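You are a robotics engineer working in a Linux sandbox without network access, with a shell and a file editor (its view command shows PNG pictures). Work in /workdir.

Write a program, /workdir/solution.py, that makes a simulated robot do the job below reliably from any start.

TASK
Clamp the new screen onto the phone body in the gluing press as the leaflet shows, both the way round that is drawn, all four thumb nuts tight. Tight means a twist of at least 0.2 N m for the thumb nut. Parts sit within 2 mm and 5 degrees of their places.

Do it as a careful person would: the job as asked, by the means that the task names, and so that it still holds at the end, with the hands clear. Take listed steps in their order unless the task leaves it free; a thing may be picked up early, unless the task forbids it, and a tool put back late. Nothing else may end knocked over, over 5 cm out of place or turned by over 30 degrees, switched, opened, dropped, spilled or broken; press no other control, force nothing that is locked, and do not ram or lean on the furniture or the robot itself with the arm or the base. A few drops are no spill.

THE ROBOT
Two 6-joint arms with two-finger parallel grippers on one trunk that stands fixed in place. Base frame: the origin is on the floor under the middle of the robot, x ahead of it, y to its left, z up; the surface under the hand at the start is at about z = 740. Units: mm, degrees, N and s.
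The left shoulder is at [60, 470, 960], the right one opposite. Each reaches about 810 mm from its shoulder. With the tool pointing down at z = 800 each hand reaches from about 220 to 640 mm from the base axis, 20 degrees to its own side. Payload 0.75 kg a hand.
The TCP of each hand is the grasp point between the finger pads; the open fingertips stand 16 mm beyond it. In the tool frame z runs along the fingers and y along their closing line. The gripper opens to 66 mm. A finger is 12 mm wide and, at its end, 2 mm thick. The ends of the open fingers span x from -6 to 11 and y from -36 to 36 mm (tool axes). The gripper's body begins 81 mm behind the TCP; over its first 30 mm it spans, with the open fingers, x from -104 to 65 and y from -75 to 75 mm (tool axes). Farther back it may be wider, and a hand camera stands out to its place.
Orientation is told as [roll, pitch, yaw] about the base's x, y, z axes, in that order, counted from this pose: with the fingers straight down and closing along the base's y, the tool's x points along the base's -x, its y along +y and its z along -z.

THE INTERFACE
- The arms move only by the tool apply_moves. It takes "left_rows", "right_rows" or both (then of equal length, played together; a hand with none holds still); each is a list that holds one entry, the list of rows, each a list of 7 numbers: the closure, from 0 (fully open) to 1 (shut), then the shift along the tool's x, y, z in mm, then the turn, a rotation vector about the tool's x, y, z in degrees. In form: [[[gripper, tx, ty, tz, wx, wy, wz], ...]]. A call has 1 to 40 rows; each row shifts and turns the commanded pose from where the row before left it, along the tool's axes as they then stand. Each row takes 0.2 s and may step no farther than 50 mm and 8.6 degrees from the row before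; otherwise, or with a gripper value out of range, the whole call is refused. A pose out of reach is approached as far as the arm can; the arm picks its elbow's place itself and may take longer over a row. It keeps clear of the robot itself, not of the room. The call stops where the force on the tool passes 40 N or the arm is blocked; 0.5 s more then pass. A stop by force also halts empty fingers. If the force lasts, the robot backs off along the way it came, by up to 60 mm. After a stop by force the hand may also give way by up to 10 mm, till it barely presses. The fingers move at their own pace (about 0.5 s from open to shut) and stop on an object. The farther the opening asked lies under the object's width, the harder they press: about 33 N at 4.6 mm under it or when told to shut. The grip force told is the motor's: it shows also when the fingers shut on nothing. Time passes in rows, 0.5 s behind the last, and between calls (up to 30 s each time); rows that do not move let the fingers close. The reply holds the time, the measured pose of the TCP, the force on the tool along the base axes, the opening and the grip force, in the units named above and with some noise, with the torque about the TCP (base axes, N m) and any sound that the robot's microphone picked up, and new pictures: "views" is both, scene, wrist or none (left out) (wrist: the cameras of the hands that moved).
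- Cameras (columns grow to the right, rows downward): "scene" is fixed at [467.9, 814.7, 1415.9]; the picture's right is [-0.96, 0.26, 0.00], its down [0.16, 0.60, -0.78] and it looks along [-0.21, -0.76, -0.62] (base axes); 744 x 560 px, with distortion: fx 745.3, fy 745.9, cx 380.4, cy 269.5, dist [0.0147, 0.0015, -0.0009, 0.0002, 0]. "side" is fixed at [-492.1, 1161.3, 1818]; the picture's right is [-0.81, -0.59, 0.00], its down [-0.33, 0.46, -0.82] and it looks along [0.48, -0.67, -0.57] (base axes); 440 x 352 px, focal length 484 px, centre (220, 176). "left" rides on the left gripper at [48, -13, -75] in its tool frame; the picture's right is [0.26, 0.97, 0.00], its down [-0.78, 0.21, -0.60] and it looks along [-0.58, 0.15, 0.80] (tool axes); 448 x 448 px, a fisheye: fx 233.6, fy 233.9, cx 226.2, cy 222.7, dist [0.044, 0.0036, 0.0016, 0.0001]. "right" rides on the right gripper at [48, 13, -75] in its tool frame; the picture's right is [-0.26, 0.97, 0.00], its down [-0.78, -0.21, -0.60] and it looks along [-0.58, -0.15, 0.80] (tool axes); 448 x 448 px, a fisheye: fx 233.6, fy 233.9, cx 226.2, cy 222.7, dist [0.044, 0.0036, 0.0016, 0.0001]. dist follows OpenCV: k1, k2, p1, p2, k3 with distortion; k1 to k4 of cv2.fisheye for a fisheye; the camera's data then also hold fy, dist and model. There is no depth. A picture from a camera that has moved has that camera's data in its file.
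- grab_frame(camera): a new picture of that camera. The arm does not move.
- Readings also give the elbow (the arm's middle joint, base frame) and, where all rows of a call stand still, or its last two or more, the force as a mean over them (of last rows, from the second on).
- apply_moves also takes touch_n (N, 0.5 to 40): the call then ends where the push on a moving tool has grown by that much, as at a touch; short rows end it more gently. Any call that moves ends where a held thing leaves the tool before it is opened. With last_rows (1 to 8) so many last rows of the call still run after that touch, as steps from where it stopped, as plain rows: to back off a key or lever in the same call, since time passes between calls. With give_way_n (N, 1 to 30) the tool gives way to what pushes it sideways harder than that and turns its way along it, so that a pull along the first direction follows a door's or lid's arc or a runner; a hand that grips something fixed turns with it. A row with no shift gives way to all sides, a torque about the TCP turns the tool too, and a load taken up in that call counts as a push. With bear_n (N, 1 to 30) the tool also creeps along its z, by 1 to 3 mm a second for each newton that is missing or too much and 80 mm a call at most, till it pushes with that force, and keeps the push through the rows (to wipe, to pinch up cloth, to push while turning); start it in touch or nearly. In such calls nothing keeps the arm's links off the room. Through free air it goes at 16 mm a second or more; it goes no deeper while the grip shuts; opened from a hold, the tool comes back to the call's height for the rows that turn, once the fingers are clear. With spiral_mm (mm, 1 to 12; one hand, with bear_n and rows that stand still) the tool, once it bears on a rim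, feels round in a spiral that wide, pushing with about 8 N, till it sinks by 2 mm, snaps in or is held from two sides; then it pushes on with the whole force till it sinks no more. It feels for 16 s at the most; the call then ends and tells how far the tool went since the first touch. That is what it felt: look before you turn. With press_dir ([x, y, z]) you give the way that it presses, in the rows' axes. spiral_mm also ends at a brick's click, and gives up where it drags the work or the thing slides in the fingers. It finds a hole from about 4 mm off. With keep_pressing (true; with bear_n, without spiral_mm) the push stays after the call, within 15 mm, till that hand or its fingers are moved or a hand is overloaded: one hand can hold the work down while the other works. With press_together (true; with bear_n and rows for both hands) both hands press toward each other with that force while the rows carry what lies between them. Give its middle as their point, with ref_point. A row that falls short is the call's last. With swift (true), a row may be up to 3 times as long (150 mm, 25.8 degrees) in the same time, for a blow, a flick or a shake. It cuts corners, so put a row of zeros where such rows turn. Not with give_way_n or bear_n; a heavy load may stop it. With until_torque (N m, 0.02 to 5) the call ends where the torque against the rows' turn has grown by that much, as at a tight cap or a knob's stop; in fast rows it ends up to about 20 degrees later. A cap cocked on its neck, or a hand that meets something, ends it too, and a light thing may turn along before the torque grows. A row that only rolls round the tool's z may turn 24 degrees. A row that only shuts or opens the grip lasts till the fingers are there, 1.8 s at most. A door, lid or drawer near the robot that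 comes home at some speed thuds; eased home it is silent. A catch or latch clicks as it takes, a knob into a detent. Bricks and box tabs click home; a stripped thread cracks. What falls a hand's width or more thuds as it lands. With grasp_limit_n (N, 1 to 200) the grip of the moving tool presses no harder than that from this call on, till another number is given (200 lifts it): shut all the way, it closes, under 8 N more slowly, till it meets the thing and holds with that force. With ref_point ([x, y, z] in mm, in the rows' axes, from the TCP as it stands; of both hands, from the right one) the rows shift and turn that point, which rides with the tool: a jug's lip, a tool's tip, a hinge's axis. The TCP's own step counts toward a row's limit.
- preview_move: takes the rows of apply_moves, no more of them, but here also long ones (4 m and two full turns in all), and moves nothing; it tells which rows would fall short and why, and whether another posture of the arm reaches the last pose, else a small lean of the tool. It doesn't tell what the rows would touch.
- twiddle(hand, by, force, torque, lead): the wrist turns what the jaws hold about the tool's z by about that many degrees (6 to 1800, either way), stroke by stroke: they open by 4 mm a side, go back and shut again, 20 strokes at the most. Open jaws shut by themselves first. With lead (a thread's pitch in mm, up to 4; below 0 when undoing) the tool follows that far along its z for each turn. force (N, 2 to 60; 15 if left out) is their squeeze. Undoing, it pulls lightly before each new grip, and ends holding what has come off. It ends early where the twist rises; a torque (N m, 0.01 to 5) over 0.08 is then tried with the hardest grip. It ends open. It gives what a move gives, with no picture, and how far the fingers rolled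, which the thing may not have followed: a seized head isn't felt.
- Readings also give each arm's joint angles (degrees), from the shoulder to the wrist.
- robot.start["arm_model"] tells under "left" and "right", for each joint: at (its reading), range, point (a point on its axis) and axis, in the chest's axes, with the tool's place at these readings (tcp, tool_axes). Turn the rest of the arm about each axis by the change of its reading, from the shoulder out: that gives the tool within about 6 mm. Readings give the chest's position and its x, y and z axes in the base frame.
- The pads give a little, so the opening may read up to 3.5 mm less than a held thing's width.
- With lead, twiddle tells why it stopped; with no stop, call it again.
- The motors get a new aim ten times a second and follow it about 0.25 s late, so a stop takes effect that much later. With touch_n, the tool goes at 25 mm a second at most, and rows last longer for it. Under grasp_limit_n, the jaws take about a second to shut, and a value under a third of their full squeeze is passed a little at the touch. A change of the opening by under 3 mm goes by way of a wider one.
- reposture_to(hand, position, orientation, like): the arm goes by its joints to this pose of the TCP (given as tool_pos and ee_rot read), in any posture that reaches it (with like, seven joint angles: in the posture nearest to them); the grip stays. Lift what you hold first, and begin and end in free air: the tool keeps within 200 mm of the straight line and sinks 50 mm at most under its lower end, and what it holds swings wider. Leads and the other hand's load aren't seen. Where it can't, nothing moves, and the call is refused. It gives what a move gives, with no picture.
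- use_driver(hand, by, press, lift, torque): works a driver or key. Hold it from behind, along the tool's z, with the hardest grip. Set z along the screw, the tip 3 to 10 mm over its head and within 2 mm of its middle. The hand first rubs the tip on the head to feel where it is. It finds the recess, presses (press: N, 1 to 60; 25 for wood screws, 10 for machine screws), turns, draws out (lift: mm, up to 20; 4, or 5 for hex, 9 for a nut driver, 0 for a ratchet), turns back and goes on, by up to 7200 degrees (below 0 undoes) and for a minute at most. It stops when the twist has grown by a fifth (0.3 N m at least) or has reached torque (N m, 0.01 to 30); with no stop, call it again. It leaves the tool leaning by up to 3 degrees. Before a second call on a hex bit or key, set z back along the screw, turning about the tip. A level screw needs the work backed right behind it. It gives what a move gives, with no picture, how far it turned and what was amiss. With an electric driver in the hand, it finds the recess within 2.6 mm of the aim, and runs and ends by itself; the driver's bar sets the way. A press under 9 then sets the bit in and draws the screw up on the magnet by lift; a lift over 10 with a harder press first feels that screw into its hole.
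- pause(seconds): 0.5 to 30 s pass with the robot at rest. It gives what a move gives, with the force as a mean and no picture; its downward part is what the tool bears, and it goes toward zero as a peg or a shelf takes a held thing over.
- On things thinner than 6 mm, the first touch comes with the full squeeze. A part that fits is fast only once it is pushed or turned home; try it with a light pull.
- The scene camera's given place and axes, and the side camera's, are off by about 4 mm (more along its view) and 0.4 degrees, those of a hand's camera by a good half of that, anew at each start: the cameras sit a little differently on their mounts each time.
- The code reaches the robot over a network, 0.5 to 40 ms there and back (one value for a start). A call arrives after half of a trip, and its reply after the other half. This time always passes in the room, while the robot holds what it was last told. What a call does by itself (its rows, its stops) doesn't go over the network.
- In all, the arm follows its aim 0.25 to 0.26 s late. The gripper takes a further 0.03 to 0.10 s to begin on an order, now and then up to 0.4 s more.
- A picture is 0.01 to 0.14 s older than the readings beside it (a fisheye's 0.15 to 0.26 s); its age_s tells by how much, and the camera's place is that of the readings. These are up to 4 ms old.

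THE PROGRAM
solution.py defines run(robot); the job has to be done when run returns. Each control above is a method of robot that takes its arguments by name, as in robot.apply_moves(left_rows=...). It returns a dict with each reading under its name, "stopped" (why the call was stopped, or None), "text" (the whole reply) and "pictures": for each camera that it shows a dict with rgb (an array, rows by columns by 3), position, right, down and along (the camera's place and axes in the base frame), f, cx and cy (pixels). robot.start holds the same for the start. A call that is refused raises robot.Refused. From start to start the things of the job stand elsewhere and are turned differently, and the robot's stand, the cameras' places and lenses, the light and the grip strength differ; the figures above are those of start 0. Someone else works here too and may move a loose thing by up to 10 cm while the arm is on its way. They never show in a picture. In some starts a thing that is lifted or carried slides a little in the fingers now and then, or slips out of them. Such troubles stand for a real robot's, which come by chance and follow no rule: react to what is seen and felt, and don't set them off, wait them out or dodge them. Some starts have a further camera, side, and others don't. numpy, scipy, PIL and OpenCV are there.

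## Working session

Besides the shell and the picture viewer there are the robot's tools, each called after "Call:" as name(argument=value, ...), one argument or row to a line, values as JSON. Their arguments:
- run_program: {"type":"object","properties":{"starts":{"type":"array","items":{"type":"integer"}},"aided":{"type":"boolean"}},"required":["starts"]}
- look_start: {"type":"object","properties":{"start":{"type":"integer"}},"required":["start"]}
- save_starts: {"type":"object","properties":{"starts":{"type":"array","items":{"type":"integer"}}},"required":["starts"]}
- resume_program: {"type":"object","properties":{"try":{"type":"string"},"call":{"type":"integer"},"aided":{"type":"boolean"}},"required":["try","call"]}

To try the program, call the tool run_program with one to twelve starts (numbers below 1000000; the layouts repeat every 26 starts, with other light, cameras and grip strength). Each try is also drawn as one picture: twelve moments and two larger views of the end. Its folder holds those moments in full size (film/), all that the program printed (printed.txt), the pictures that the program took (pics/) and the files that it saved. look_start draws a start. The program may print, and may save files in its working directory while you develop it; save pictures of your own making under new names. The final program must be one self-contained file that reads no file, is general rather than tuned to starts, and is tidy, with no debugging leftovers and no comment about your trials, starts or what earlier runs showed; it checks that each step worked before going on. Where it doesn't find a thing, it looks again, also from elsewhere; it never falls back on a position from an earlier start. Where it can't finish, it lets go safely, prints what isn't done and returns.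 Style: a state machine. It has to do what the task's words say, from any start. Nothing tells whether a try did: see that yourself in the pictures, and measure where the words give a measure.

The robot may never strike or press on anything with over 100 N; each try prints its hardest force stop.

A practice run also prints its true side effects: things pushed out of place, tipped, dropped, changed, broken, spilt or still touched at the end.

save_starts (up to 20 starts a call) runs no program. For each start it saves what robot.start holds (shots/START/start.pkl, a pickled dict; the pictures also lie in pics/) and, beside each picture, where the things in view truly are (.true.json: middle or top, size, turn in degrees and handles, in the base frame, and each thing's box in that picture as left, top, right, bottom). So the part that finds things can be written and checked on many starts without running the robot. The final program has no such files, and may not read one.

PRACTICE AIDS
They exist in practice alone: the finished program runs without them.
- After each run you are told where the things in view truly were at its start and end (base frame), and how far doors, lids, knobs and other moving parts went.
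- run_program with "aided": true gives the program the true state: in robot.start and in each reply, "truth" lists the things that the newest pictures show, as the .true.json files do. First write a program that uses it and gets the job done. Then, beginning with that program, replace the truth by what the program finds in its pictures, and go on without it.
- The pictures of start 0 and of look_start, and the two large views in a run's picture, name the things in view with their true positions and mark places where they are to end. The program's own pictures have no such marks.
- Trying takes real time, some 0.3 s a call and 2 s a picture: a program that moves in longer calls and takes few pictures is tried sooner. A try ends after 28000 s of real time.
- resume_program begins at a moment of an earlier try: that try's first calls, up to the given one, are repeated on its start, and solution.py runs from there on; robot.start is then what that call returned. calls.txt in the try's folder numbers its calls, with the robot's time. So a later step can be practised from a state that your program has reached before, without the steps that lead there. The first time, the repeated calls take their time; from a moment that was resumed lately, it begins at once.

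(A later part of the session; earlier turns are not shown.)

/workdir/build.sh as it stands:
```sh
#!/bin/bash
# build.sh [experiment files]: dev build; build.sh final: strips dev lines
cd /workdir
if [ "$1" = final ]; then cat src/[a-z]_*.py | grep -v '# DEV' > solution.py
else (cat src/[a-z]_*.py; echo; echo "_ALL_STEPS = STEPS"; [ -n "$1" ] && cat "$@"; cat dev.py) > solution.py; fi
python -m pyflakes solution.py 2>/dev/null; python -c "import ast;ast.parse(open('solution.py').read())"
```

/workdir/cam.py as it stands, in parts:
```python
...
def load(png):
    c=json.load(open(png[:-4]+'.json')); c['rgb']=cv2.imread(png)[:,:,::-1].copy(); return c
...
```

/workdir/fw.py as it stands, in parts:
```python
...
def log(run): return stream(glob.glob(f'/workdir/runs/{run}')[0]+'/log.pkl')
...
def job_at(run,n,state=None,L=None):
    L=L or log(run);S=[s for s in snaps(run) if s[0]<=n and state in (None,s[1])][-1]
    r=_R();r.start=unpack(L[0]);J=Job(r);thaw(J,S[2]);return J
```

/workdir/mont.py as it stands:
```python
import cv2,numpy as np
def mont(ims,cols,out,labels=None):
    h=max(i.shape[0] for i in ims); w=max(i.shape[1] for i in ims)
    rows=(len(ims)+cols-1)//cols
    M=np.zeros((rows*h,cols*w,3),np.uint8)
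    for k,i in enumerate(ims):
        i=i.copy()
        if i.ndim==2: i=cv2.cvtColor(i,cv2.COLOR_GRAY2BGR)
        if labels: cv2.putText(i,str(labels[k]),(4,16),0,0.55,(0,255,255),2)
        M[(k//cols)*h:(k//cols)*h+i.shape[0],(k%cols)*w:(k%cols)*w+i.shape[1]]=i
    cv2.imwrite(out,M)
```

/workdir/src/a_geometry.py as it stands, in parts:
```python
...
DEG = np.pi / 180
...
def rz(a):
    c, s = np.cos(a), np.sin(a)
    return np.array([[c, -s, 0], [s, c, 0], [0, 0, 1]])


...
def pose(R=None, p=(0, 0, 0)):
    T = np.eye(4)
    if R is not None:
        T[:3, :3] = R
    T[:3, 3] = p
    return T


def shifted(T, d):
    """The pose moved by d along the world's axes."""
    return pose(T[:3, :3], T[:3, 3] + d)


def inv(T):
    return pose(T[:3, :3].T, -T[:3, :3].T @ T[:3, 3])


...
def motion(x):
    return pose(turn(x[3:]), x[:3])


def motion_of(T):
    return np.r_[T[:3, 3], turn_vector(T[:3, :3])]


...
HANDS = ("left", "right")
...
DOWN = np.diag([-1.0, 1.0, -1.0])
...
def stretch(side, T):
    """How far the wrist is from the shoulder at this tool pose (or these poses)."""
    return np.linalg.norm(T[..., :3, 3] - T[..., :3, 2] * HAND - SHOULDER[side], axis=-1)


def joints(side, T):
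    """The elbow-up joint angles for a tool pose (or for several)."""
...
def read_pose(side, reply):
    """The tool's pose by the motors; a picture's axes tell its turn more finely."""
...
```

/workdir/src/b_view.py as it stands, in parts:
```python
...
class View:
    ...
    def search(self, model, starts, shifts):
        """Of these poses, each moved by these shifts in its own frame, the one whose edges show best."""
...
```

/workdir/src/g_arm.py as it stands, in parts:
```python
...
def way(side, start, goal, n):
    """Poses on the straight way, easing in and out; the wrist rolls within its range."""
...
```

```bash
cd /workdir && python - <<'E'
exec(open('/workdir/fw.py').read())
L=log('014_start21')
for n in (335,342,345,350,355,364,365):
    J=job_at('014_start21',n,None,L);print(n,J.arms['right'].sag/DEG,J.arms['left'].sag/DEG,J.arms['right'].stick/DEG)
C=None
for n in range(345,366):
    o=L[n];name,kw=o['call']
    side=kw.get('hand') or ('left' if 'left_rows' in kw else 'right')
    if name=='reposture_to':
        if side=='right': C=pose(Rotation.from_euler('xyz',kw['orientation'],degrees=True).as_matrix()@DOWN,kw['position'])
    elif side=='right':
        for r in kw['right_rows'][0]: C=C@motion(np.r_[r[1:4],np.array(r[4:])*DEG])
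    extra=[l for l in o['text'].split('\n') if ':' not in l[:45] or 'reach' in l or 'short' in l]
    if side=='right': print(n,name,C[:3,3],o['right_tool_pos'],joints('right',C)/DEG,o['right_joint angles'],extra)
E
python - <<'E'
import pickle
s=pickle.load(open('/workdir/shots/0/start.pkl','rb'))
for j in s['arm_model']['right']['joints'] if 'joints' in s['arm_model']['right'] else s['arm_model']['right'].items(): print(j)
E
```

```text
335 [ 0.1  -0.82 -0.43  0.04  0.12  0.08] [-0.12 -0.92 -0.49 -0.15  0.43 -0.17] [0.16 0.53 0.35 0.08 0.08 0.08]
342 [ 0.21 -0.88 -0.29 -0.08 -0.12  0.32] [-0.12 -0.92 -0.49 -0.15  0.43 -0.17] [0.16 0.5  0.35 0.08 0.08 0.08]
345 [ 0.21 -0.88 -0.29 -0.08 -0.12  0.32] [-0.12 -0.92 -0.49 -0.15  0.43 -0.17] [0.16 0.5  0.35 0.08 0.08 0.08]
350 [ 0.07 -0.62 -0.42 -0.08  0.03  0.19] [  -9.73  -17.36   14.51    2.01    9.79 -124.14] [0.16 0.5  0.35 0.08 0.08 0.08]
355 [ 25.04  30.33 -30.53  -0.61  -1.    34.4 ] [  10.39  -53.02   56.72    3.04    5.71 -146.67] [0.16 1.1  0.35 0.08 0.08 0.08]
364 [ 24.11  33.37 -39.49  -6.37  11.16  40.41] [ 41.63 -30.61  93.41   5.61  -7.94  29.56] [0.16 0.5  0.35 0.08 0.08 0.08]
365 [ 24.88  34.49 -44.33  -4.86  13.63  41.42] [ 41.63 -30.61  93.41   5.61  -7.94  29.56] [0.16 1.1  0.35 0.08 0.08 0.08]
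345 reposture_to [ 299.32 -108.86  826.23] [296.6, -113.4, 817.1] [ 56.07  23.45 105.14   1.25  44.31  -5.28] [56.0, 24.4, 0.0, 105.7, 1.3, 44.2, -5.7] []
346 apply_moves [ 273.9  -383.45  964.93] [273.2, -382.1, 960.7] [ 21.5  -20.85 129.7    0.64  71.74  21.04] [21.8, -20.1, 0.0, 129.9, 0.7, 71.5, 20.9] ["right joints allow a turn about the tool's z of: [150.0, -190.0]"]
352 apply_moves [ 299.58 -108.95  828.17] [295.2, -223.0, 876.1] [ 56.    23.7  104.14   1.3   46.07  -5.33] [45.7, 5.9, 0.0, 120.1, 1.5, 51.6, 4.3] ['right hand out of reach, approached as far as the arm can: row 7 (row 7: the arm would meet the other arm; short by 18.0 mm and 3.0 degrees)', "right joints allow a turn about the tool's z of: [170.0, -40.0]"]
353 apply_moves [193.27 -68.79 855.45] [256.4, -231.6, 909.0] [71.27 22.67 99.26  0.88 58.77 62.49] [49.7, -1.2, 0.0, 121.7, 1.4, 60.3, 35.9] ['right hand out of reach, approached as far as the arm can: row 6 (row 6: the arm would meet the other arm; short by 9.0 mm and 2.0 degrees)', "right joints allow a turn about the tool's z of: [140.0, 0.0]"]
354 apply_moves [178.16  25.83 821.04] [263.6, -219.6, 908.9] [76.38 41.01 73.95  0.6  66.21 72.73] [49.8, 1.4, 0.0, 118.6, 2.1, 61.2, 29.3] ['right hand out of reach, approached as far as the arm can: row 4 (row 4: the arm would meet the other arm; short by 14.0 mm and 1.0 degrees)', "right joints allow a turn about the tool's z of: [140.0, 0.0]"]
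355 apply_moves [112.3  -43.39 824.38] [221.4, -300.5, 910.2] [82.95 27.74 97.66  0.15 56.63 87.1 ] [45.9, -14.3, 0.0, 135.5, 0.7, 60.5, 34.1] ["right joints allow a turn about the tool's z of: [140.0, -210.0]"]
356 apply_moves [ 333.08 -183.06  950.46] [472.4, -378.5, 1025.7] [46.25  9.77 98.76  0.35 70.87 54.87] [11.0, 13.2, 0.0, 79.4, 3.1, 88.7, 4.1] ["right joints allow a turn about the tool's z of: [170.0, -170.0]"]
362 apply_moves [108.82 118.28 791.51] [174.0, -145.5, 885.5] [ 89.69  56.67  50.8  -14.33  67.57 103.71] [74.7, 0.1, 0.0, 126.9, -10.5, 40.7, 75.6] ["right joints allow a turn about the tool's z of: [100.0, -250.0]"]
363 apply_moves [191.72  34.38 820.64] [275.1, -205.0, 906.9] [77.51 43.87 68.82 -5.99 69.35 91.14] [52.9, 2.4, 0.0, 117.8, -3.9, 57.1, 50.3] ["right joints allow a turn about the tool's z of: [120.0, -220.0]"]
364 apply_moves [341.1   29.88 810.64] [416.4, -168.9, 894.6] [ 66.4   48.05  64.88 -19.58  59.15  89.95] [42.2, 17.0, 0.0, 101.9, -6.6, 44.1, 45.0] ["right joints allow a turn about the tool's z of: [130.0, -220.0]"]
365 apply_moves [179.25  21.6  700.78] [266.1, -216.5, 787.6] [77.72 53.5  75.91 -4.39 51.45 32.12] [51.5, 16.9, 0.0, 127.1, -1.9, 34.3, -10.9] ["right joints allow a turn about the tool's z of: [180.0, -160.0]"]
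('at', [42.5, 14.45, 0.0, 80.75, 0.02, 85.75, 42.19])
('range', [[-175.0, 175.0], [-104.0, 70.0], [0.0, 0.0], [2.0, 178.0], [-175.0, 175.0], [-105.0, 126.0], [-175.0, 175.0]])
('point', [[60.0, -470.0, -48.1], [60.0, -470.0, 0.0], [60.0, -470.0, 0.0], [157.7, -380.5, 275.6], [304.6, -245.9, 257.5], [378.0, -178.6, 248.4], [376.7, -179.8, 143.7]])
('axis', [[0.0, 0.0, 1.0], [-0.6756, 0.7373, 0.0], [0.0, 0.0, 0.0], [-0.6756, 0.7373, 0.0], [0.7343, 0.6728, -0.0907], [-0.6755, 0.7373, 0.0003], [-0.0125, -0.011, -0.9999]])
('slides', [False, False, False, False, False, False, False])
('tcp', [375.6, -180.8, 48.7])
('tool_axes', [[-0.9999, -0.0046, 0.0117], [-0.0047, 0.9999, -0.0109], [-0.0117, -0.011, -0.9999]])
```

```bash
cd /workdir && python - <<'E'
exec(open('/workdir/fw.py').read())
import os,collections
for run in sorted(os.listdir('runs')):
    if not os.path.exists(f'runs/{run}/log.pkl') or run<'008': continue
    L=log(run)
    for n,o in enumerate(L):
        extra=[l for l in o['text'].split('\n') if not l.startswith(('left_','right_','clock','chest','stopped')) and 'allow a turn' not in l and len(l)<400]
        if extra: print(run,n,[e[:200] for e in extra],[k for k in o if 'reach' in k])
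E
```

```text
008_start16 86 ['right hand out of reach, approached as far as the arm can: row 2 (row 2: joint 2 at its end (1 is at the shoulder); short by 5.0 mm and 1.0 degrees)'] ['right hand out of reach, approached as far as the arm can']
008_start16 91 ['taken'] []
008_start21 47 ['taken'] []
009_start21 55 ['taken'] []
009_start21 70 ['taken'] []
009_start21 139 ['taken'] []
009_start21 150 ['taken'] []
009_start21 204 ['taken'] []
009_start21 213 ['taken'] []
009_start21 221 ['taken'] []
009_start21 258 ['taken'] []
009_start21 265 ['taken'] []
009_start21 279 ['taken'] []
009_start21 285 ['taken'] []
009_start21 295 ['taken'] []
009_start24 196 ['taken'] []
009_start24 203 ['taken'] []
009_start24 210 ['taken'] []
009_start24 218 ['taken'] []
009_start24 226 ['taken'] []
009_start3 59 ['taken'] []
009_start3 193 ['taken'] []
009_start3 201 ['taken'] []
009_start3 213 ['taken'] []
009_start3 223 ['taken'] []
009_start3 231 ['taken'] []
009_start8 66 ['taken'] []
009_start8 80 ['taken'] []
011_start24 30 ['taken'] []
011_start24 31 ['fingers rolled: 206.0', 'strokes: 3'] []
011_start24 32 ['taken'] []
011_start24 33 ['fingers rolled: 102.0', 'strokes: 4'] []
011_start24 34 ['taken'] []
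011_start24 35 ['fingers rolled: 50.0', 'strokes: 1'] []
011_start24 36 ['taken'] []
011_start24 37 ['fingers rolled: 69.0', 'strokes: 2'] []
011_start24 38 ['taken'] []
011_start24 39 ['fingers rolled: 32.0', 'strokes: 1'] []
011_start24 40 ['taken'] []
014_start21 348 ["left hand out of reach, approached as far as the arm can: row 1 (row 1: the arm would meet the robot's body; short by 5.0 mm and 2.0 degrees)"] ['left hand out of reach, approached as far as the arm can']
014_start21 349 ['left hand out of reach, approached as far as the arm can: row 5 (row 5: joint 2 at its end (1 is at the shoulder); short by 10.0 mm and 7.0 degrees)'] ['left hand out of reach, approached as far as the arm can']
014_start21 350 ["left hand out of reach, approached as far as the arm can: row 1 (row 1: the arm would meet the robot's body; short by 5.0 mm and 4.0 degrees)"] ['left hand out of reach, approached as far as the arm can']
014_start21 351 ["left hand out of reach, approached as far as the arm can: row 1 (row 1: the arm would meet the robot's body; short by 11.0 mm and 8.0 degrees)"] ['left hand out of reach, approached as far as the arm can']
014_start21 352 ['right hand out of reach, approached as far as the arm can: row 7 (row 7: the arm would meet the other arm; short by 18.0 mm and 3.0 degrees)'] ['right hand out of reach, approached as far as the arm can']
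014_start21 353 ['right hand out of reach, approached as far as the arm can: row 6 (row 6: the arm would meet the other arm; short by 9.0 mm and 2.0 degrees)'] ['right hand out of reach, approached as far as the arm can']
014_start21 354 ['right hand out of reach, approached as far as the arm can: row 4 (row 4: the arm would meet the other arm; short by 14.0 mm and 1.0 degrees)'] ['right hand out of reach, approached as far as the arm can']
014_start21 358 ['left hand out of reach, approached as far as the arm can: row 23 (row 23: joint 6 at its end (1 is at the shoulder); short by 20.0 mm and 3.0 degrees)'] ['left hand out of reach, approached as far as the arm can']
014_start21 359 ['left hand out of reach, approached as far as the arm can: row 1 (row 1: joint 6 at its end (1 is at the shoulder); short by 14.0 mm and 7.0 degrees)'] ['left hand out of reach, approached as far as the arm can']
014_start21 366 ['stops so far: 1, the hardest at 50 N'] []
014_start21 367 ['stops so far: 1, the hardest at 50 N'] []
014_start21 368 ["right hand out of reach, approached as far as the arm can: row 1 (row 1: the arm would meet the robot's body; short by 4.0 mm and 0.0 degrees)", 'stops so far: 2, the hardest at 50 N'] ['right hand out of reach, approached as far as the arm can']
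014_start21 369 ['stops so far: 2, the hardest at 50 N'] []
014_start21 370 ["right hand out of reach, approached as far as the arm can: row 1 (row 1: the arm would meet the robot's body; short by 9.0 mm and 1.0 degrees)", 'stops so far: 3, the hardest at 50 N'] ['right hand out of reach, approached as far as the arm can']
014_start21 371 ['stops so far: 3, the hardest at 50 N'] []
014_start21 372 ["right hand out of reach, approached as far as the arm can: row 1 (row 1: the arm would meet the robot's body; short by 7.0 mm and 0.0 degrees)", 'stops so far: 4, the hardest at 50 N'] ['right hand out of reach, approached as far as the arm can']
014_start21 373 ['stops so far: 4, the hardest at 50 N'] []
014_start21 374 ["right hand out of reach, approached as far as the arm can: row 1 (row 1: the arm would meet the robot's body; short by 7.0 mm and 0.0 degrees)", 'stops so far: 5, the hardest at 50 N'] ['right hand out of reach, approached as far as the arm can']
014_start21 375 ["right hand out of reach, approached as far as the arm can: row 1 (row 1: the arm would meet the robot's body; short by 9.0 mm and 1.0 degrees)", 'stops so far: 6, the hardest at 50 N'] ['right hand out of reach, approached as far as the arm can']
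014_start21 376 ["right hand out of reach, approached as far as the arm can: row 1 (row 1: the arm would meet the robot's body; short by 13.0 mm and 1.0 degrees)", 'stops so far: 7, the hardest at 62 N'] ['right hand out of reach, approached as far as the arm can']
014_start21 377 ["right hand out of reach, approached as far as the arm can: row 1 (row 1: the arm would meet the robot's body; short by 13.0 mm and 1.0 degrees)", 'stops so far: 8, the hardest at 62 N'] ['right hand out of reach, approached as far as the arm can']
014_start3 34 ["right hand out of reach, approached as far as the arm can: row 2 (row 2: the arm would meet the robot's body; short by 5.0 mm and 0.0 degrees)"] ['right hand out of reach, approached as far as the arm can']
014_start3 309 ["right hand out of reach, approached as far as the arm can: row 11 (row 11: the arm would meet the robot's body; short by 3.0 mm and 3.0 degrees)"] ['right hand out of reach, approached as far as the arm can']
014_start3 310 ["right hand out of reach, approached as far as the arm can: row 3 (row 3: the arm would meet the robot's body; short by 8.0 mm and 4.0 degrees)"] ['right hand out of reach, approached as far as the arm can']
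014_start3 311 ["right hand out of reach, approached as far as the arm can: row 8 (row 8: the arm would meet the robot's body; short by 10.0 mm and 5.0 degrees)"] ['right hand out of reach, approached as far as the arm can']
014_start3 312 ["right hand out of reach, approached as far as the arm can: row 1 (row 1: the arm would meet the robot's body; short by 12.0 mm and 8.0 degrees)"] ['right hand out of reach, approached as far as the arm can']
014_start3 313 ["right hand out of reach, approached as far as the arm can: row 1 (row 1: the arm would meet the robot's body; short by 24.0 mm and 7.0 degrees)"] ['right hand out of reach, approached as far as the arm can']
014_start3 314 ["right hand out of reach, approached as far as the arm can: row 1 (row 1: the arm would meet the robot's body; short by 15.0 mm and 0.0 degrees)"] ['right hand out of reach, approached as far as the arm can']
014_start3 341 ['right hand out of reach, approached as far as the arm can: row 24 (row 24: joint 6 at its end (1 is at the shoulder); short by 9.0 mm and 2.0 degrees)'] ['right hand out of reach, approached as far as the arm can']
014_start3 342 ['right hand out of reach, approached as far as the arm can: row 1 (row 1: joint 6 at its end (1 is at the shoulder); short by 9.0 mm and 6.0 degrees)'] ['right hand out of reach, approached as far as the arm can']
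014_start3 344 ["right hand out of reach, approached as far as the arm can: row 5 (row 5: the arm would meet the robot's body; short by 35.0 mm and 5.0 degrees)"] ['right hand out of reach, approached as far as the arm can']
014_start3 346 ["right hand out of reach, approached as far as the arm can: row 6 (row 6: the arm would meet the robot's body; short by 7.0 mm and 8.0 degrees)"] ['right hand out of reach, approached as far as the arm can']
014_start3 347 ["right hand out of reach, approached as far as the arm can: row 5 (row 5: the arm would meet the robot's body; short by 32.0 mm and 4.0 degrees)"] ['right hand out of reach, approached as far as the arm can']
014_start3 348 ["right hand out of reach, approached as far as the arm can: row 13 (row 13: the arm would meet the robot's body; short by 11.0 mm and 1.0 degrees)"] ['right hand out of reach, approached as far as the arm can']
014_start3 349 ["right hand out of reach, approached as far as the arm can: row 1 (row 1: the arm would meet the robot's body; short by 32.0 mm and 7.0 degrees)"] ['right hand out of reach, approached as far as the arm can']
014_start3 350 ["right hand out of reach, approached as far as the arm can: row 2 (row 2: the arm would meet the robot's body; short by 16.0 mm and 4.0 degrees)"] ['right hand out of reach, approached as far as the arm can']
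014_start3 352 ['right hand out of reach, approached as far as the arm can: row 25 (row 25: joint 6 at its end (1 is at the shoulder); short by 2.0 mm and 6.0 degrees)'] ['right hand out of reach, approached as far as the arm can']
014_start3 359 ['right hand out of reach, approached as far as the arm can: row 10 (row 10: joint 5 at its end (1 is at the shoulder); short by 36.0 mm and 8.0 degrees)'] ['right hand out of reach, approached as far as the arm can']
014_start3 362 ['right hand out of reach, approached as far as the arm can: row 1 (row 1: joint 5 at its end (1 is at the shoulder); short by 11.0 mm and 7.0 degrees)'] ['right hand out of reach, approached as far as the arm can']
014_start3 363 ['right hand out of reach, approached as far as the arm can: row 26 (row 26: joint 6 at its end (1 is at the shoulder); short by 7.0 mm and 2.0 degrees)'] ['right hand out of reach, approached as far as the arm can']
014_start3 366 ['right hand out of reach, approached as far as the arm can: row 3 (row 3: joint 1 at its end (1 is at the shoulder); short by 8.0 mm and 3.0 degrees)'] ['right hand out of reach, approached as far as the arm can']
014_start3 367 ['right hand out of reach, approached as far as the arm can: row 1 (row 1: joint 1 at its end (1 is at the shoulder); short by 31.0 mm and 7.0 degrees)'] ['right hand out of reach, approached as far as the arm can']
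014_start3 368 ['right hand out of reach, approached as far as the arm can: row 1 (row 1: joint 1 at its end (1 is at the shoulder); short by 18.0 mm and 6.0 degrees)'] ['right hand out of reach, approached as far as the arm can']
014_start3 370 ['right hand out of reach, approached as far as the arm can: row 10 (row 10: joint 2 at its end (1 is at the shoulder); short by 18.0 mm and 4.0 degrees)'] ['right hand out of reach, approached as far as the arm can']
014_start3 371 ['right hand out of reach, approached as far as the arm can: row 1 (row 1: joint 2 at its end (1 is at the shoulder); short by 12.0 mm and 4.0 degrees)'] ['right hand out of reach, approached as far as the arm can']
014_start3 372 ['right hand out of reach, approached as far as the arm can: row 3 (row 3: joint 1 at its end (1 is at the shoulder); short by 5.0 mm and 1.0 degrees)'] ['right hand out of reach, approached as far as the arm can']
014_start3 373 ['right hand out of reach, approached as far as the arm can: row 1 (row 1: joint 1 at its end (1 is at the shoulder); short by 30.0 mm and 6.0 degrees)'] ['right hand out of reach, approached as far as the arm can']
014_start3 374 ['right hand out of reach, approached as far as the arm can: row 15 (row 15: joint 5, 6 at its end (1 is at the shoulder); short by 10.0 mm and 9.0 degrees)'] ['right hand out of reach, approached as far as the arm can']
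014_start3 375 ['right hand out of reach, approached as far as the arm can: row 1 (row 1: joint 5, 6 at its end (1 is at the shoulder); short by 8.0 mm and 4.0 degrees)'] ['right hand out of reach, approached as far as the arm can']
014_start3 376 ['right hand out of reach, approached as far as the arm can: row 1 (row 1: joint 5, 6 at its end (1 is at the shoulder); short by 10.0 mm and 6.0 degrees)'] ['right hand out of reach, approached as far as the arm can']
014_start3 377 ['right hand out of reach, approached as far as the arm can: row 1 (row 1: joint 5, 6 at its end (1 is at the shoulder); short by 10.0 mm and 2.0 degrees)'] ['right hand out of reach, approached as far as the arm can']
014_start3 378 ['right hand out of reach, approached as far as the arm can: row 13 (row 13: joint 2 at its end (1 is at the shoulder); short by 17.0 mm and 8.0 degrees)'] ['right hand out of reach, approached as far as the arm can']
014_start3 379 ['right hand out of reach, approached as far as the arm can: row 1 (row 1: joint 2 at its end (1 is at the shoulder); short by 21.0 mm and 2.0 degrees)'] ['right hand out of reach, approached as far as the arm can']
014_start3 380 ['right hand out of reach, approached as far as the arm can: row 6 (row 6: the arm is stretched; short by 27.0 mm and 4.0 degrees)'] ['right hand out of reach, approached as far as the arm can']
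014_start3 381 ['right hand out of reach, approached as far as the arm can: row 1 (row 1: the arm is stretched; short by 8.0 mm and 3.0 degrees)'] ['right hand out of reach, approached as far as the arm can']
014_start3 382 ['right hand out of reach, approached as far as the arm can: row 18 (row 18: joint 2 at its end (1 is at the shoulder); short by 5.0 mm and 2.0 degrees)'] ['right hand out of reach, approached as far as the arm can']
014_start3 383 ['right hand out of reach, approached as far as the arm can: row 4 (row 4: joint 2 at its end (1 is at the shoulder); short by 21.0 mm and 7.0 degrees)'] ['right hand out of reach, approached as far as the arm can']
014_start3 390 ['right hand out of reach, approached as far as the arm can: row 3 (row 3: joint 2 at its end (1 is at the shoulder); short by 15.0 mm and 5.0 degrees)'] ['right hand out of reach, approached as far as the arm can']
014_start3 391 ['right hand out of reach, approached as far as the arm can: row 2 (row 2: joint 2 at its end (1 is at the shoulder); short by 20.0 mm and 5.0 degrees)'] ['right hand out of reach, approached as far as the arm can']
014_start3 392 ['right hand out of reach, approached as far as the arm can: row 1 (row 1: joint 2 at its end (1 is at the shoulder); short by 15.0 mm and 6.0 degrees)'] ['right hand out of reach, approached as far as the arm can']
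014_start3 394 ['right hand out of reach, approached as far as the arm can: row 10 (row 10: joint 5 at its end (1 is at the shoulder); short by 28.0 mm and 10.0 degrees)'] ['right hand out of reach, approached as far as the arm can']
014_start3 400 ['right hand out of reach, approached as far as the arm can: row 14 (row 14: joint 2 at its end (1 is at the shoulder); short by 16.0 mm and 9.0 degrees)'] ['right hand out of reach, approached as far as the arm can']
014_start3 401 ['right hand out of reach, approached as far as the arm can: row 4 (row 4: joint 4 at its end (1 is at the shoulder); short by 22.0 mm and 8.0 degrees)'] ['right hand out of reach, approached as far as the arm can']
014_start3 402 ['right hand out of reach, approached as far as the arm can: row 2 (row 2: joint 2, 4 at its end (1 is at the shoulder); short by 12.0 mm and 6.0 degrees)'] ['right hand out of reach, approached as far as the arm can']
014_start3 403 ['right hand out of reach, approached as far as the arm can: row 1 (row 1: joint 2, 4 at its end (1 is at the shoulder); short by 8.0 mm and 4.0 degrees)'] ['right hand out of reach, approached as far as the arm can']
014_start3 404 ['right hand out of reach, approached as far as the arm can: row 1 (row 1: joint 2, 4 at its end (1 is at the shoulder); short by 21.0 mm and 7.0 degrees)'] ['right hand out of reach, approached as far as the arm can']
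014_start3 405 ['right hand out of reach, approached as far as the arm can: row 1 (row 1: joint 2, 4, 6 at its end (1 is at the shoulder); short by 13.0 mm and 5.0 degrees)'] ['right hand out of reach, approached as far as the arm can']
014_start3 406 ['right hand out of reach, approached as far as the arm can: row 1 (row 1: joint 2, 4, 6 at its end (1 is at the shoulder); short by 33.0 mm and 7.0 degrees)'] ['right hand out of reach, approached as far as the arm can']
014_start3 407 ['right hand out of reach, approached as far as the arm can: row 1 (row 1: joint 2, 4, 6 at its end (1 is at the shoulder); short by 13.0 mm and 4.0 degrees)'] ['right hand out of reach, approached as far as the arm can']
014_start3 412 ['right hand out of reach, approached as far as the arm can: row 1 (row 1: joint 2, 4, 6 at its end (1 is at the shoulder); short by 18.0 mm and 6.0 degrees)'] ['right hand out of reach, approached as far as the arm can']
014_start3 413 ['right hand out of reach, approached as far as the arm can: row 1 (row 1: joint 2, 4, 6 at its end (1 is at the shoulder); short by 6.0 mm and 7.0 degrees)'] ['right hand out of reach, approached as far as the arm can']
014_start3 414 ['right hand out of reach, approached as far as the arm can: row 1 (row 1: joint 2, 4 at its end (1 is at the shoulder); short by 11.0 mm and 4.0 degrees)'] ['right hand out of reach, approached as far as the arm can']
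014_start3 415 ['right hand out of reach, approached as far as the arm can: row 1 (row 1: joint 2, 4, 6 at its end (1 is at the shoulder); short by 30.0 mm and 3.0 degrees)'] ['right hand out of reach, approached as far as the arm can']
014_start3 416 ['right hand out of reach, approached as far as the arm can: row 1 (row 1: joint 2, 4, 6 at its end (1 is at the shoulder); short by 12.0 mm and 6.0 degrees)'] ['right hand out of reach, approached as far as the arm can']
014_start3 417 ['right hand out of reach, approached as far as the arm can: row 1 (row 1: joint 2, 4, 6 at its end (1 is at the shoulder); short by 11.0 mm and 8.0 degrees)'] ['right hand out of reach, approached as far as the arm can']
014_start3 418 ['right hand out of reach, approached as far as the arm can: row 2 (row 2: joint 2, 4 at its end (1 is at the shoulder); short by 26.0 mm and 7.0 degrees)'] ['right hand out of reach, approached as far as the arm can']
014_start3 419 ['right hand out of reach, approached as far as the arm can: row 1 (row 1: joint 2, 4 at its end (1 is at the shoulder); short by 31.0 mm and 4.0 degrees)'] ['right hand out of reach, approached as far as the arm can']
014_start3 420 ['right hand out of reach, approached as far as the arm can: row 5 (row 5: joint 1 at its end (1 is at the shoulder); short by 44.0 mm and 7.0 degrees)'] ['right hand out of reach, approached as far as the arm can']
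014_start3 421 ['right hand out of reach, approached as far as the arm can: row 3 (row 3: joint 2 at its end (1 is at the shoulder); short by 16.0 mm and 1.0 degrees)'] ['right hand out of reach, approached as far as the arm can']
014_start3 422 ['right hand out of reach, approached as far as the arm can: row 5 (row 5: joint 4 at its end (1 is at the shoulder); short by 20.0 mm and 5.0 degrees)'] ['right hand out of reach, approached as far as the arm can']
014_start3 423 ['right hand out of reach, approached as far as the arm can: row 7 (row 7: joint 4 at its end (1 is at the shoulder); short by 15.0 mm and 6.0 degrees)'] ['right hand out of reach, approached as far as the arm can']
014_start3 424 ['right hand out of reach, approached as far as the arm can: row 1 (row 1: joint 2, 6 at its end (1 is at the shoulder); short by 7.0 mm and 1.0 degrees)'] ['right hand out of reach, approached as far as the arm can']
014_start3 425 ['right hand out of reach, approached as far as the arm can: row 1 (row 1: joint 2, 6 at its end (1 is at the shoulder); short by 28.0 mm and 6.0 degrees)'] ['right hand out of reach, approached as far as the arm can']
014_start3 426 ['right hand out of reach, approached as far as the arm can: row 1 (row 1: joint 2, 6 at its end (1 is at the shoulder); short by 33.0 mm and 8.0 degrees)'] ['right hand out of reach, approached as far as the arm can']
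014_start3 427 ['right hand out of reach, approached as far as the arm can: row 2 (row 2: joint 6 at its end (1 is at the shoulder); short by 11.0 mm and 4.0 degrees)'] ['right hand out of reach, approached as far as the arm can']
```

```bash
cd /workdir && python - <<'E'
exec(open('/workdir/fw.py').read())
for run,n,side in (('014_start21',348,'left'),('014_start3',34,'right'),('014_start3',309,'right'),('008_start16',86,'right')):
    L=log(run)
    for m in (n-1,n): print(run,m,L[m][side+'_tool_pos'],L[m][side+'_ee_rot'],L[m][side+'_joint angles'])
E
cat > exp_body.py <<'E'

def run(robot):
    r = robot._r
    out = []
    reply = r.start
    for side in HANDS:
        S = read_pose(side, reply)
        sg = 1 if side == "left" else -1
        for z in (775, 880):
            for y in (-150, -50, 50, 150, 250, 350):
                row = []
                for yaw in (-90, 0, 90, 180):
                    A = pose(rz(yaw * DEG * sg) @ DOWN, (330, y * sg, z))
                    if stretch(side, A) > 598 or abs(joints(side, A)[5]) > 170 * DEG:
                        row.append(None); continue
                    poses = list(way(side, S, A, 12)) + [shifted(A, (-10 * k, 0, 0)) for k in range(1, 26)]
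                    rows, last = [], S
                    for T in poses:
                        m = motion_of(inv(last) @ T); last = T
                        rows.append([0.0, *m[:3].tolist(), *(m[3:] / DEG).tolist()])
                    try:
                        t = r.preview_move(**{side + "_rows": [rows]})["text"]
                    except Exception as e:
                        t = str(e)
                    import re
                    m = re.search(r"row (\d+): ([^;]*);", t)
                    row.append((330 - 10 * (int(m.group(1)) - 12), m.group(2)[-12:]) if m else t[-60:])
                print(side, z, y * sg, row)
        break
E
./build.sh exp_body.py
```

```text
014_start21 347 [223.2, -101.1, 822.3] [-0.5, -7.0, -75.3] [73.8, 54.0, 0.0, 49.0, 0.7, 70.1, -1.8]
014_start21 348 [223.1, -101.1, 822.2] [-0.5, -7.0, -75.3] [73.8, 54.0, 0.0, 49.0, 0.7, 70.0, -1.8]
014_start3 33 [279.0, -275.6, 788.9] [-9.4, 16.6, 131.1] [53.9, 12.2, 0.0, 138.9, -40.1, 29.0, -43.3]
014_start3 34 [278.8, -276.2, 778.6] [-9.1, 16.7, 131.3] [53.9, 14.5, 0.0, 138.9, -42.5, 27.6, -40.7]
014_start3 308 [237.5, -154.6, 878.7] [-0.8, 1.4, -1.9] [60.1, 11.0, 0.0, 112.2, 1.1, 58.1, 61.4]
014_start3 309 [223.2, -187.9, 819.0] [0.6, 1.7, 53.5] [59.5, 13.3, 0.0, 123.7, 1.1, 44.6, 5.1]
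008_start16 85 [489.6, 64.9, 796.8] [1.8, -38.1, 86.4] [43.9, 68.1, 0.0, 34.1, 32.9, 53.9, -57.2]
008_start16 86 [491.0, 65.1, 792.0] [2.3, -38.0, 86.3] [43.7, 69.7, 0.0, 31.7, 32.9, 55.1, -56.9]
```

Call:
run_program(
  starts=[0],
  aided=true,
)

```text
start 0: the program ran to its end; ended at 2 s after 36 calls; force stops 0; side effects: none; picture: runs/015_start0/film.png
truly, at the start (base frame, mm): press base middle [470.0, 66.0, 767.0], turned -87.0 degrees; corner block middle [552.0, -234.0, 748.0], turned -60.0 degrees; nylon washer middle [281.0, -162.0, 755.0], turned -90.0 degrees; corner block middle [430.0, -111.0, 753.0], turned -127.0 degrees; nylon washer middle [347.0, -162.0, 755.0], turned -90.0 degrees; corner block middle [273.0, -104.0, 753.0], turned -167.0 degrees; nylon washer middle [413.0, -162.0, 755.0], turned -90.0 degrees; corner block middle [370.0, -69.0, 752.0], turned 93.0 degrees; nylon washer middle [479.0, -162.0, 755.0], turned -90.0 degrees; silicone pad middle [287.0, 328.0, 755.0], turned 3.0 degrees; silicone pad middle [441.0, 335.0, 755.0], turned 3.0 degrees; phone body middle [445.0, 245.0, 757.0], turned -177.0 degrees; new screen middle [291.0, 238.0, 754.0], turned -177.0 degrees; pressure plate middle [288.0, 75.0, 756.0], turned -78.0 degrees; thumb nut middle [471.0, -260.0, 747.0], turned -70.0 degrees; thumb nut middle [432.0, -209.0, 752.0], turned 49.0 degrees
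truly, at the end (base frame, mm): press base middle [470.0, 66.0, 767.0], turned -87.0 degrees; corner block middle [552.0, -234.0, 748.0], turned -60.0 degrees; nylon washer middle [281.0, -162.0, 755.0], turned -90.0 degrees; corner block middle [430.0, -111.0, 753.0], turned -127.0 degrees; nylon washer middle [347.0, -162.0, 755.0], turned -90.0 degrees; corner block middle [273.0, -104.0, 753.0], turned -167.0 degrees; nylon washer middle [413.0, -162.0, 755.0], turned -90.0 degrees; corner block middle [370.0, -69.0, 752.0], turned 93.0 degrees; nylon washer middle [479.0, -162.0, 755.0], turned -90.0 degrees; silicone pad middle [287.0, 328.0, 755.0], turned 3.0 degrees; silicone pad middle [441.0, 335.0, 755.0], turned 3.0 degrees; phone body middle [445.0, 245.0, 757.0], turned -177.0 degrees; new screen middle [291.0, 238.0, 754.0], turned -177.0 degrees; pressure plate middle [288.0, 75.0, 756.0], turned -78.0 degrees; thumb nut middle [471.0, -260.0, 747.0], turned -70.0 degrees; thumb nut middle [432.0, -209.0, 752.0], turned 49.0 degrees
left 775 -150 [None, None, None, None]
left 775 -50 [(230, "robot's body"), (200, "robot's body"), (230, "robot's body"), (190, "robot's body")]
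left 775 50 [(230, "robot's body"), (200, "robot's body"), (230, "robot's body"), (200, "robot's body")]
left 775 150 [(230, "robot's body"), (200, "robot's body"), (230, "robot's body"), (190, "robot's body")]
left 775 250 [(230, "robot's body"), (200, "robot's body"), (230, "robot's body"), (190, "robot's body")]
left 775 350 [(230, "robot's body"), (200, "robot's body"), (230, "robot's body"), (190, "robot's body")]
left 880 -150 [None, None, None, None]
left 880 -50 [None, None, None, None]
left 880 50 ['every row is in reach', 'every row is in reach', (80, 'he shoulder)'), 'every row is in reach']
left 880 150 ['every row is in reach', 'every row is in reach', 'every row is in reach', 'every row is in reach']
left 880 250 ['every row is in reach', 'every row is in reach', 'every row is in reach', 'every row is in reach']
left 880 350 ['every row is in reach', (140, "robot's body"), (100, "robot's body"), (140, "robot's body")]
cpu 1 s
```

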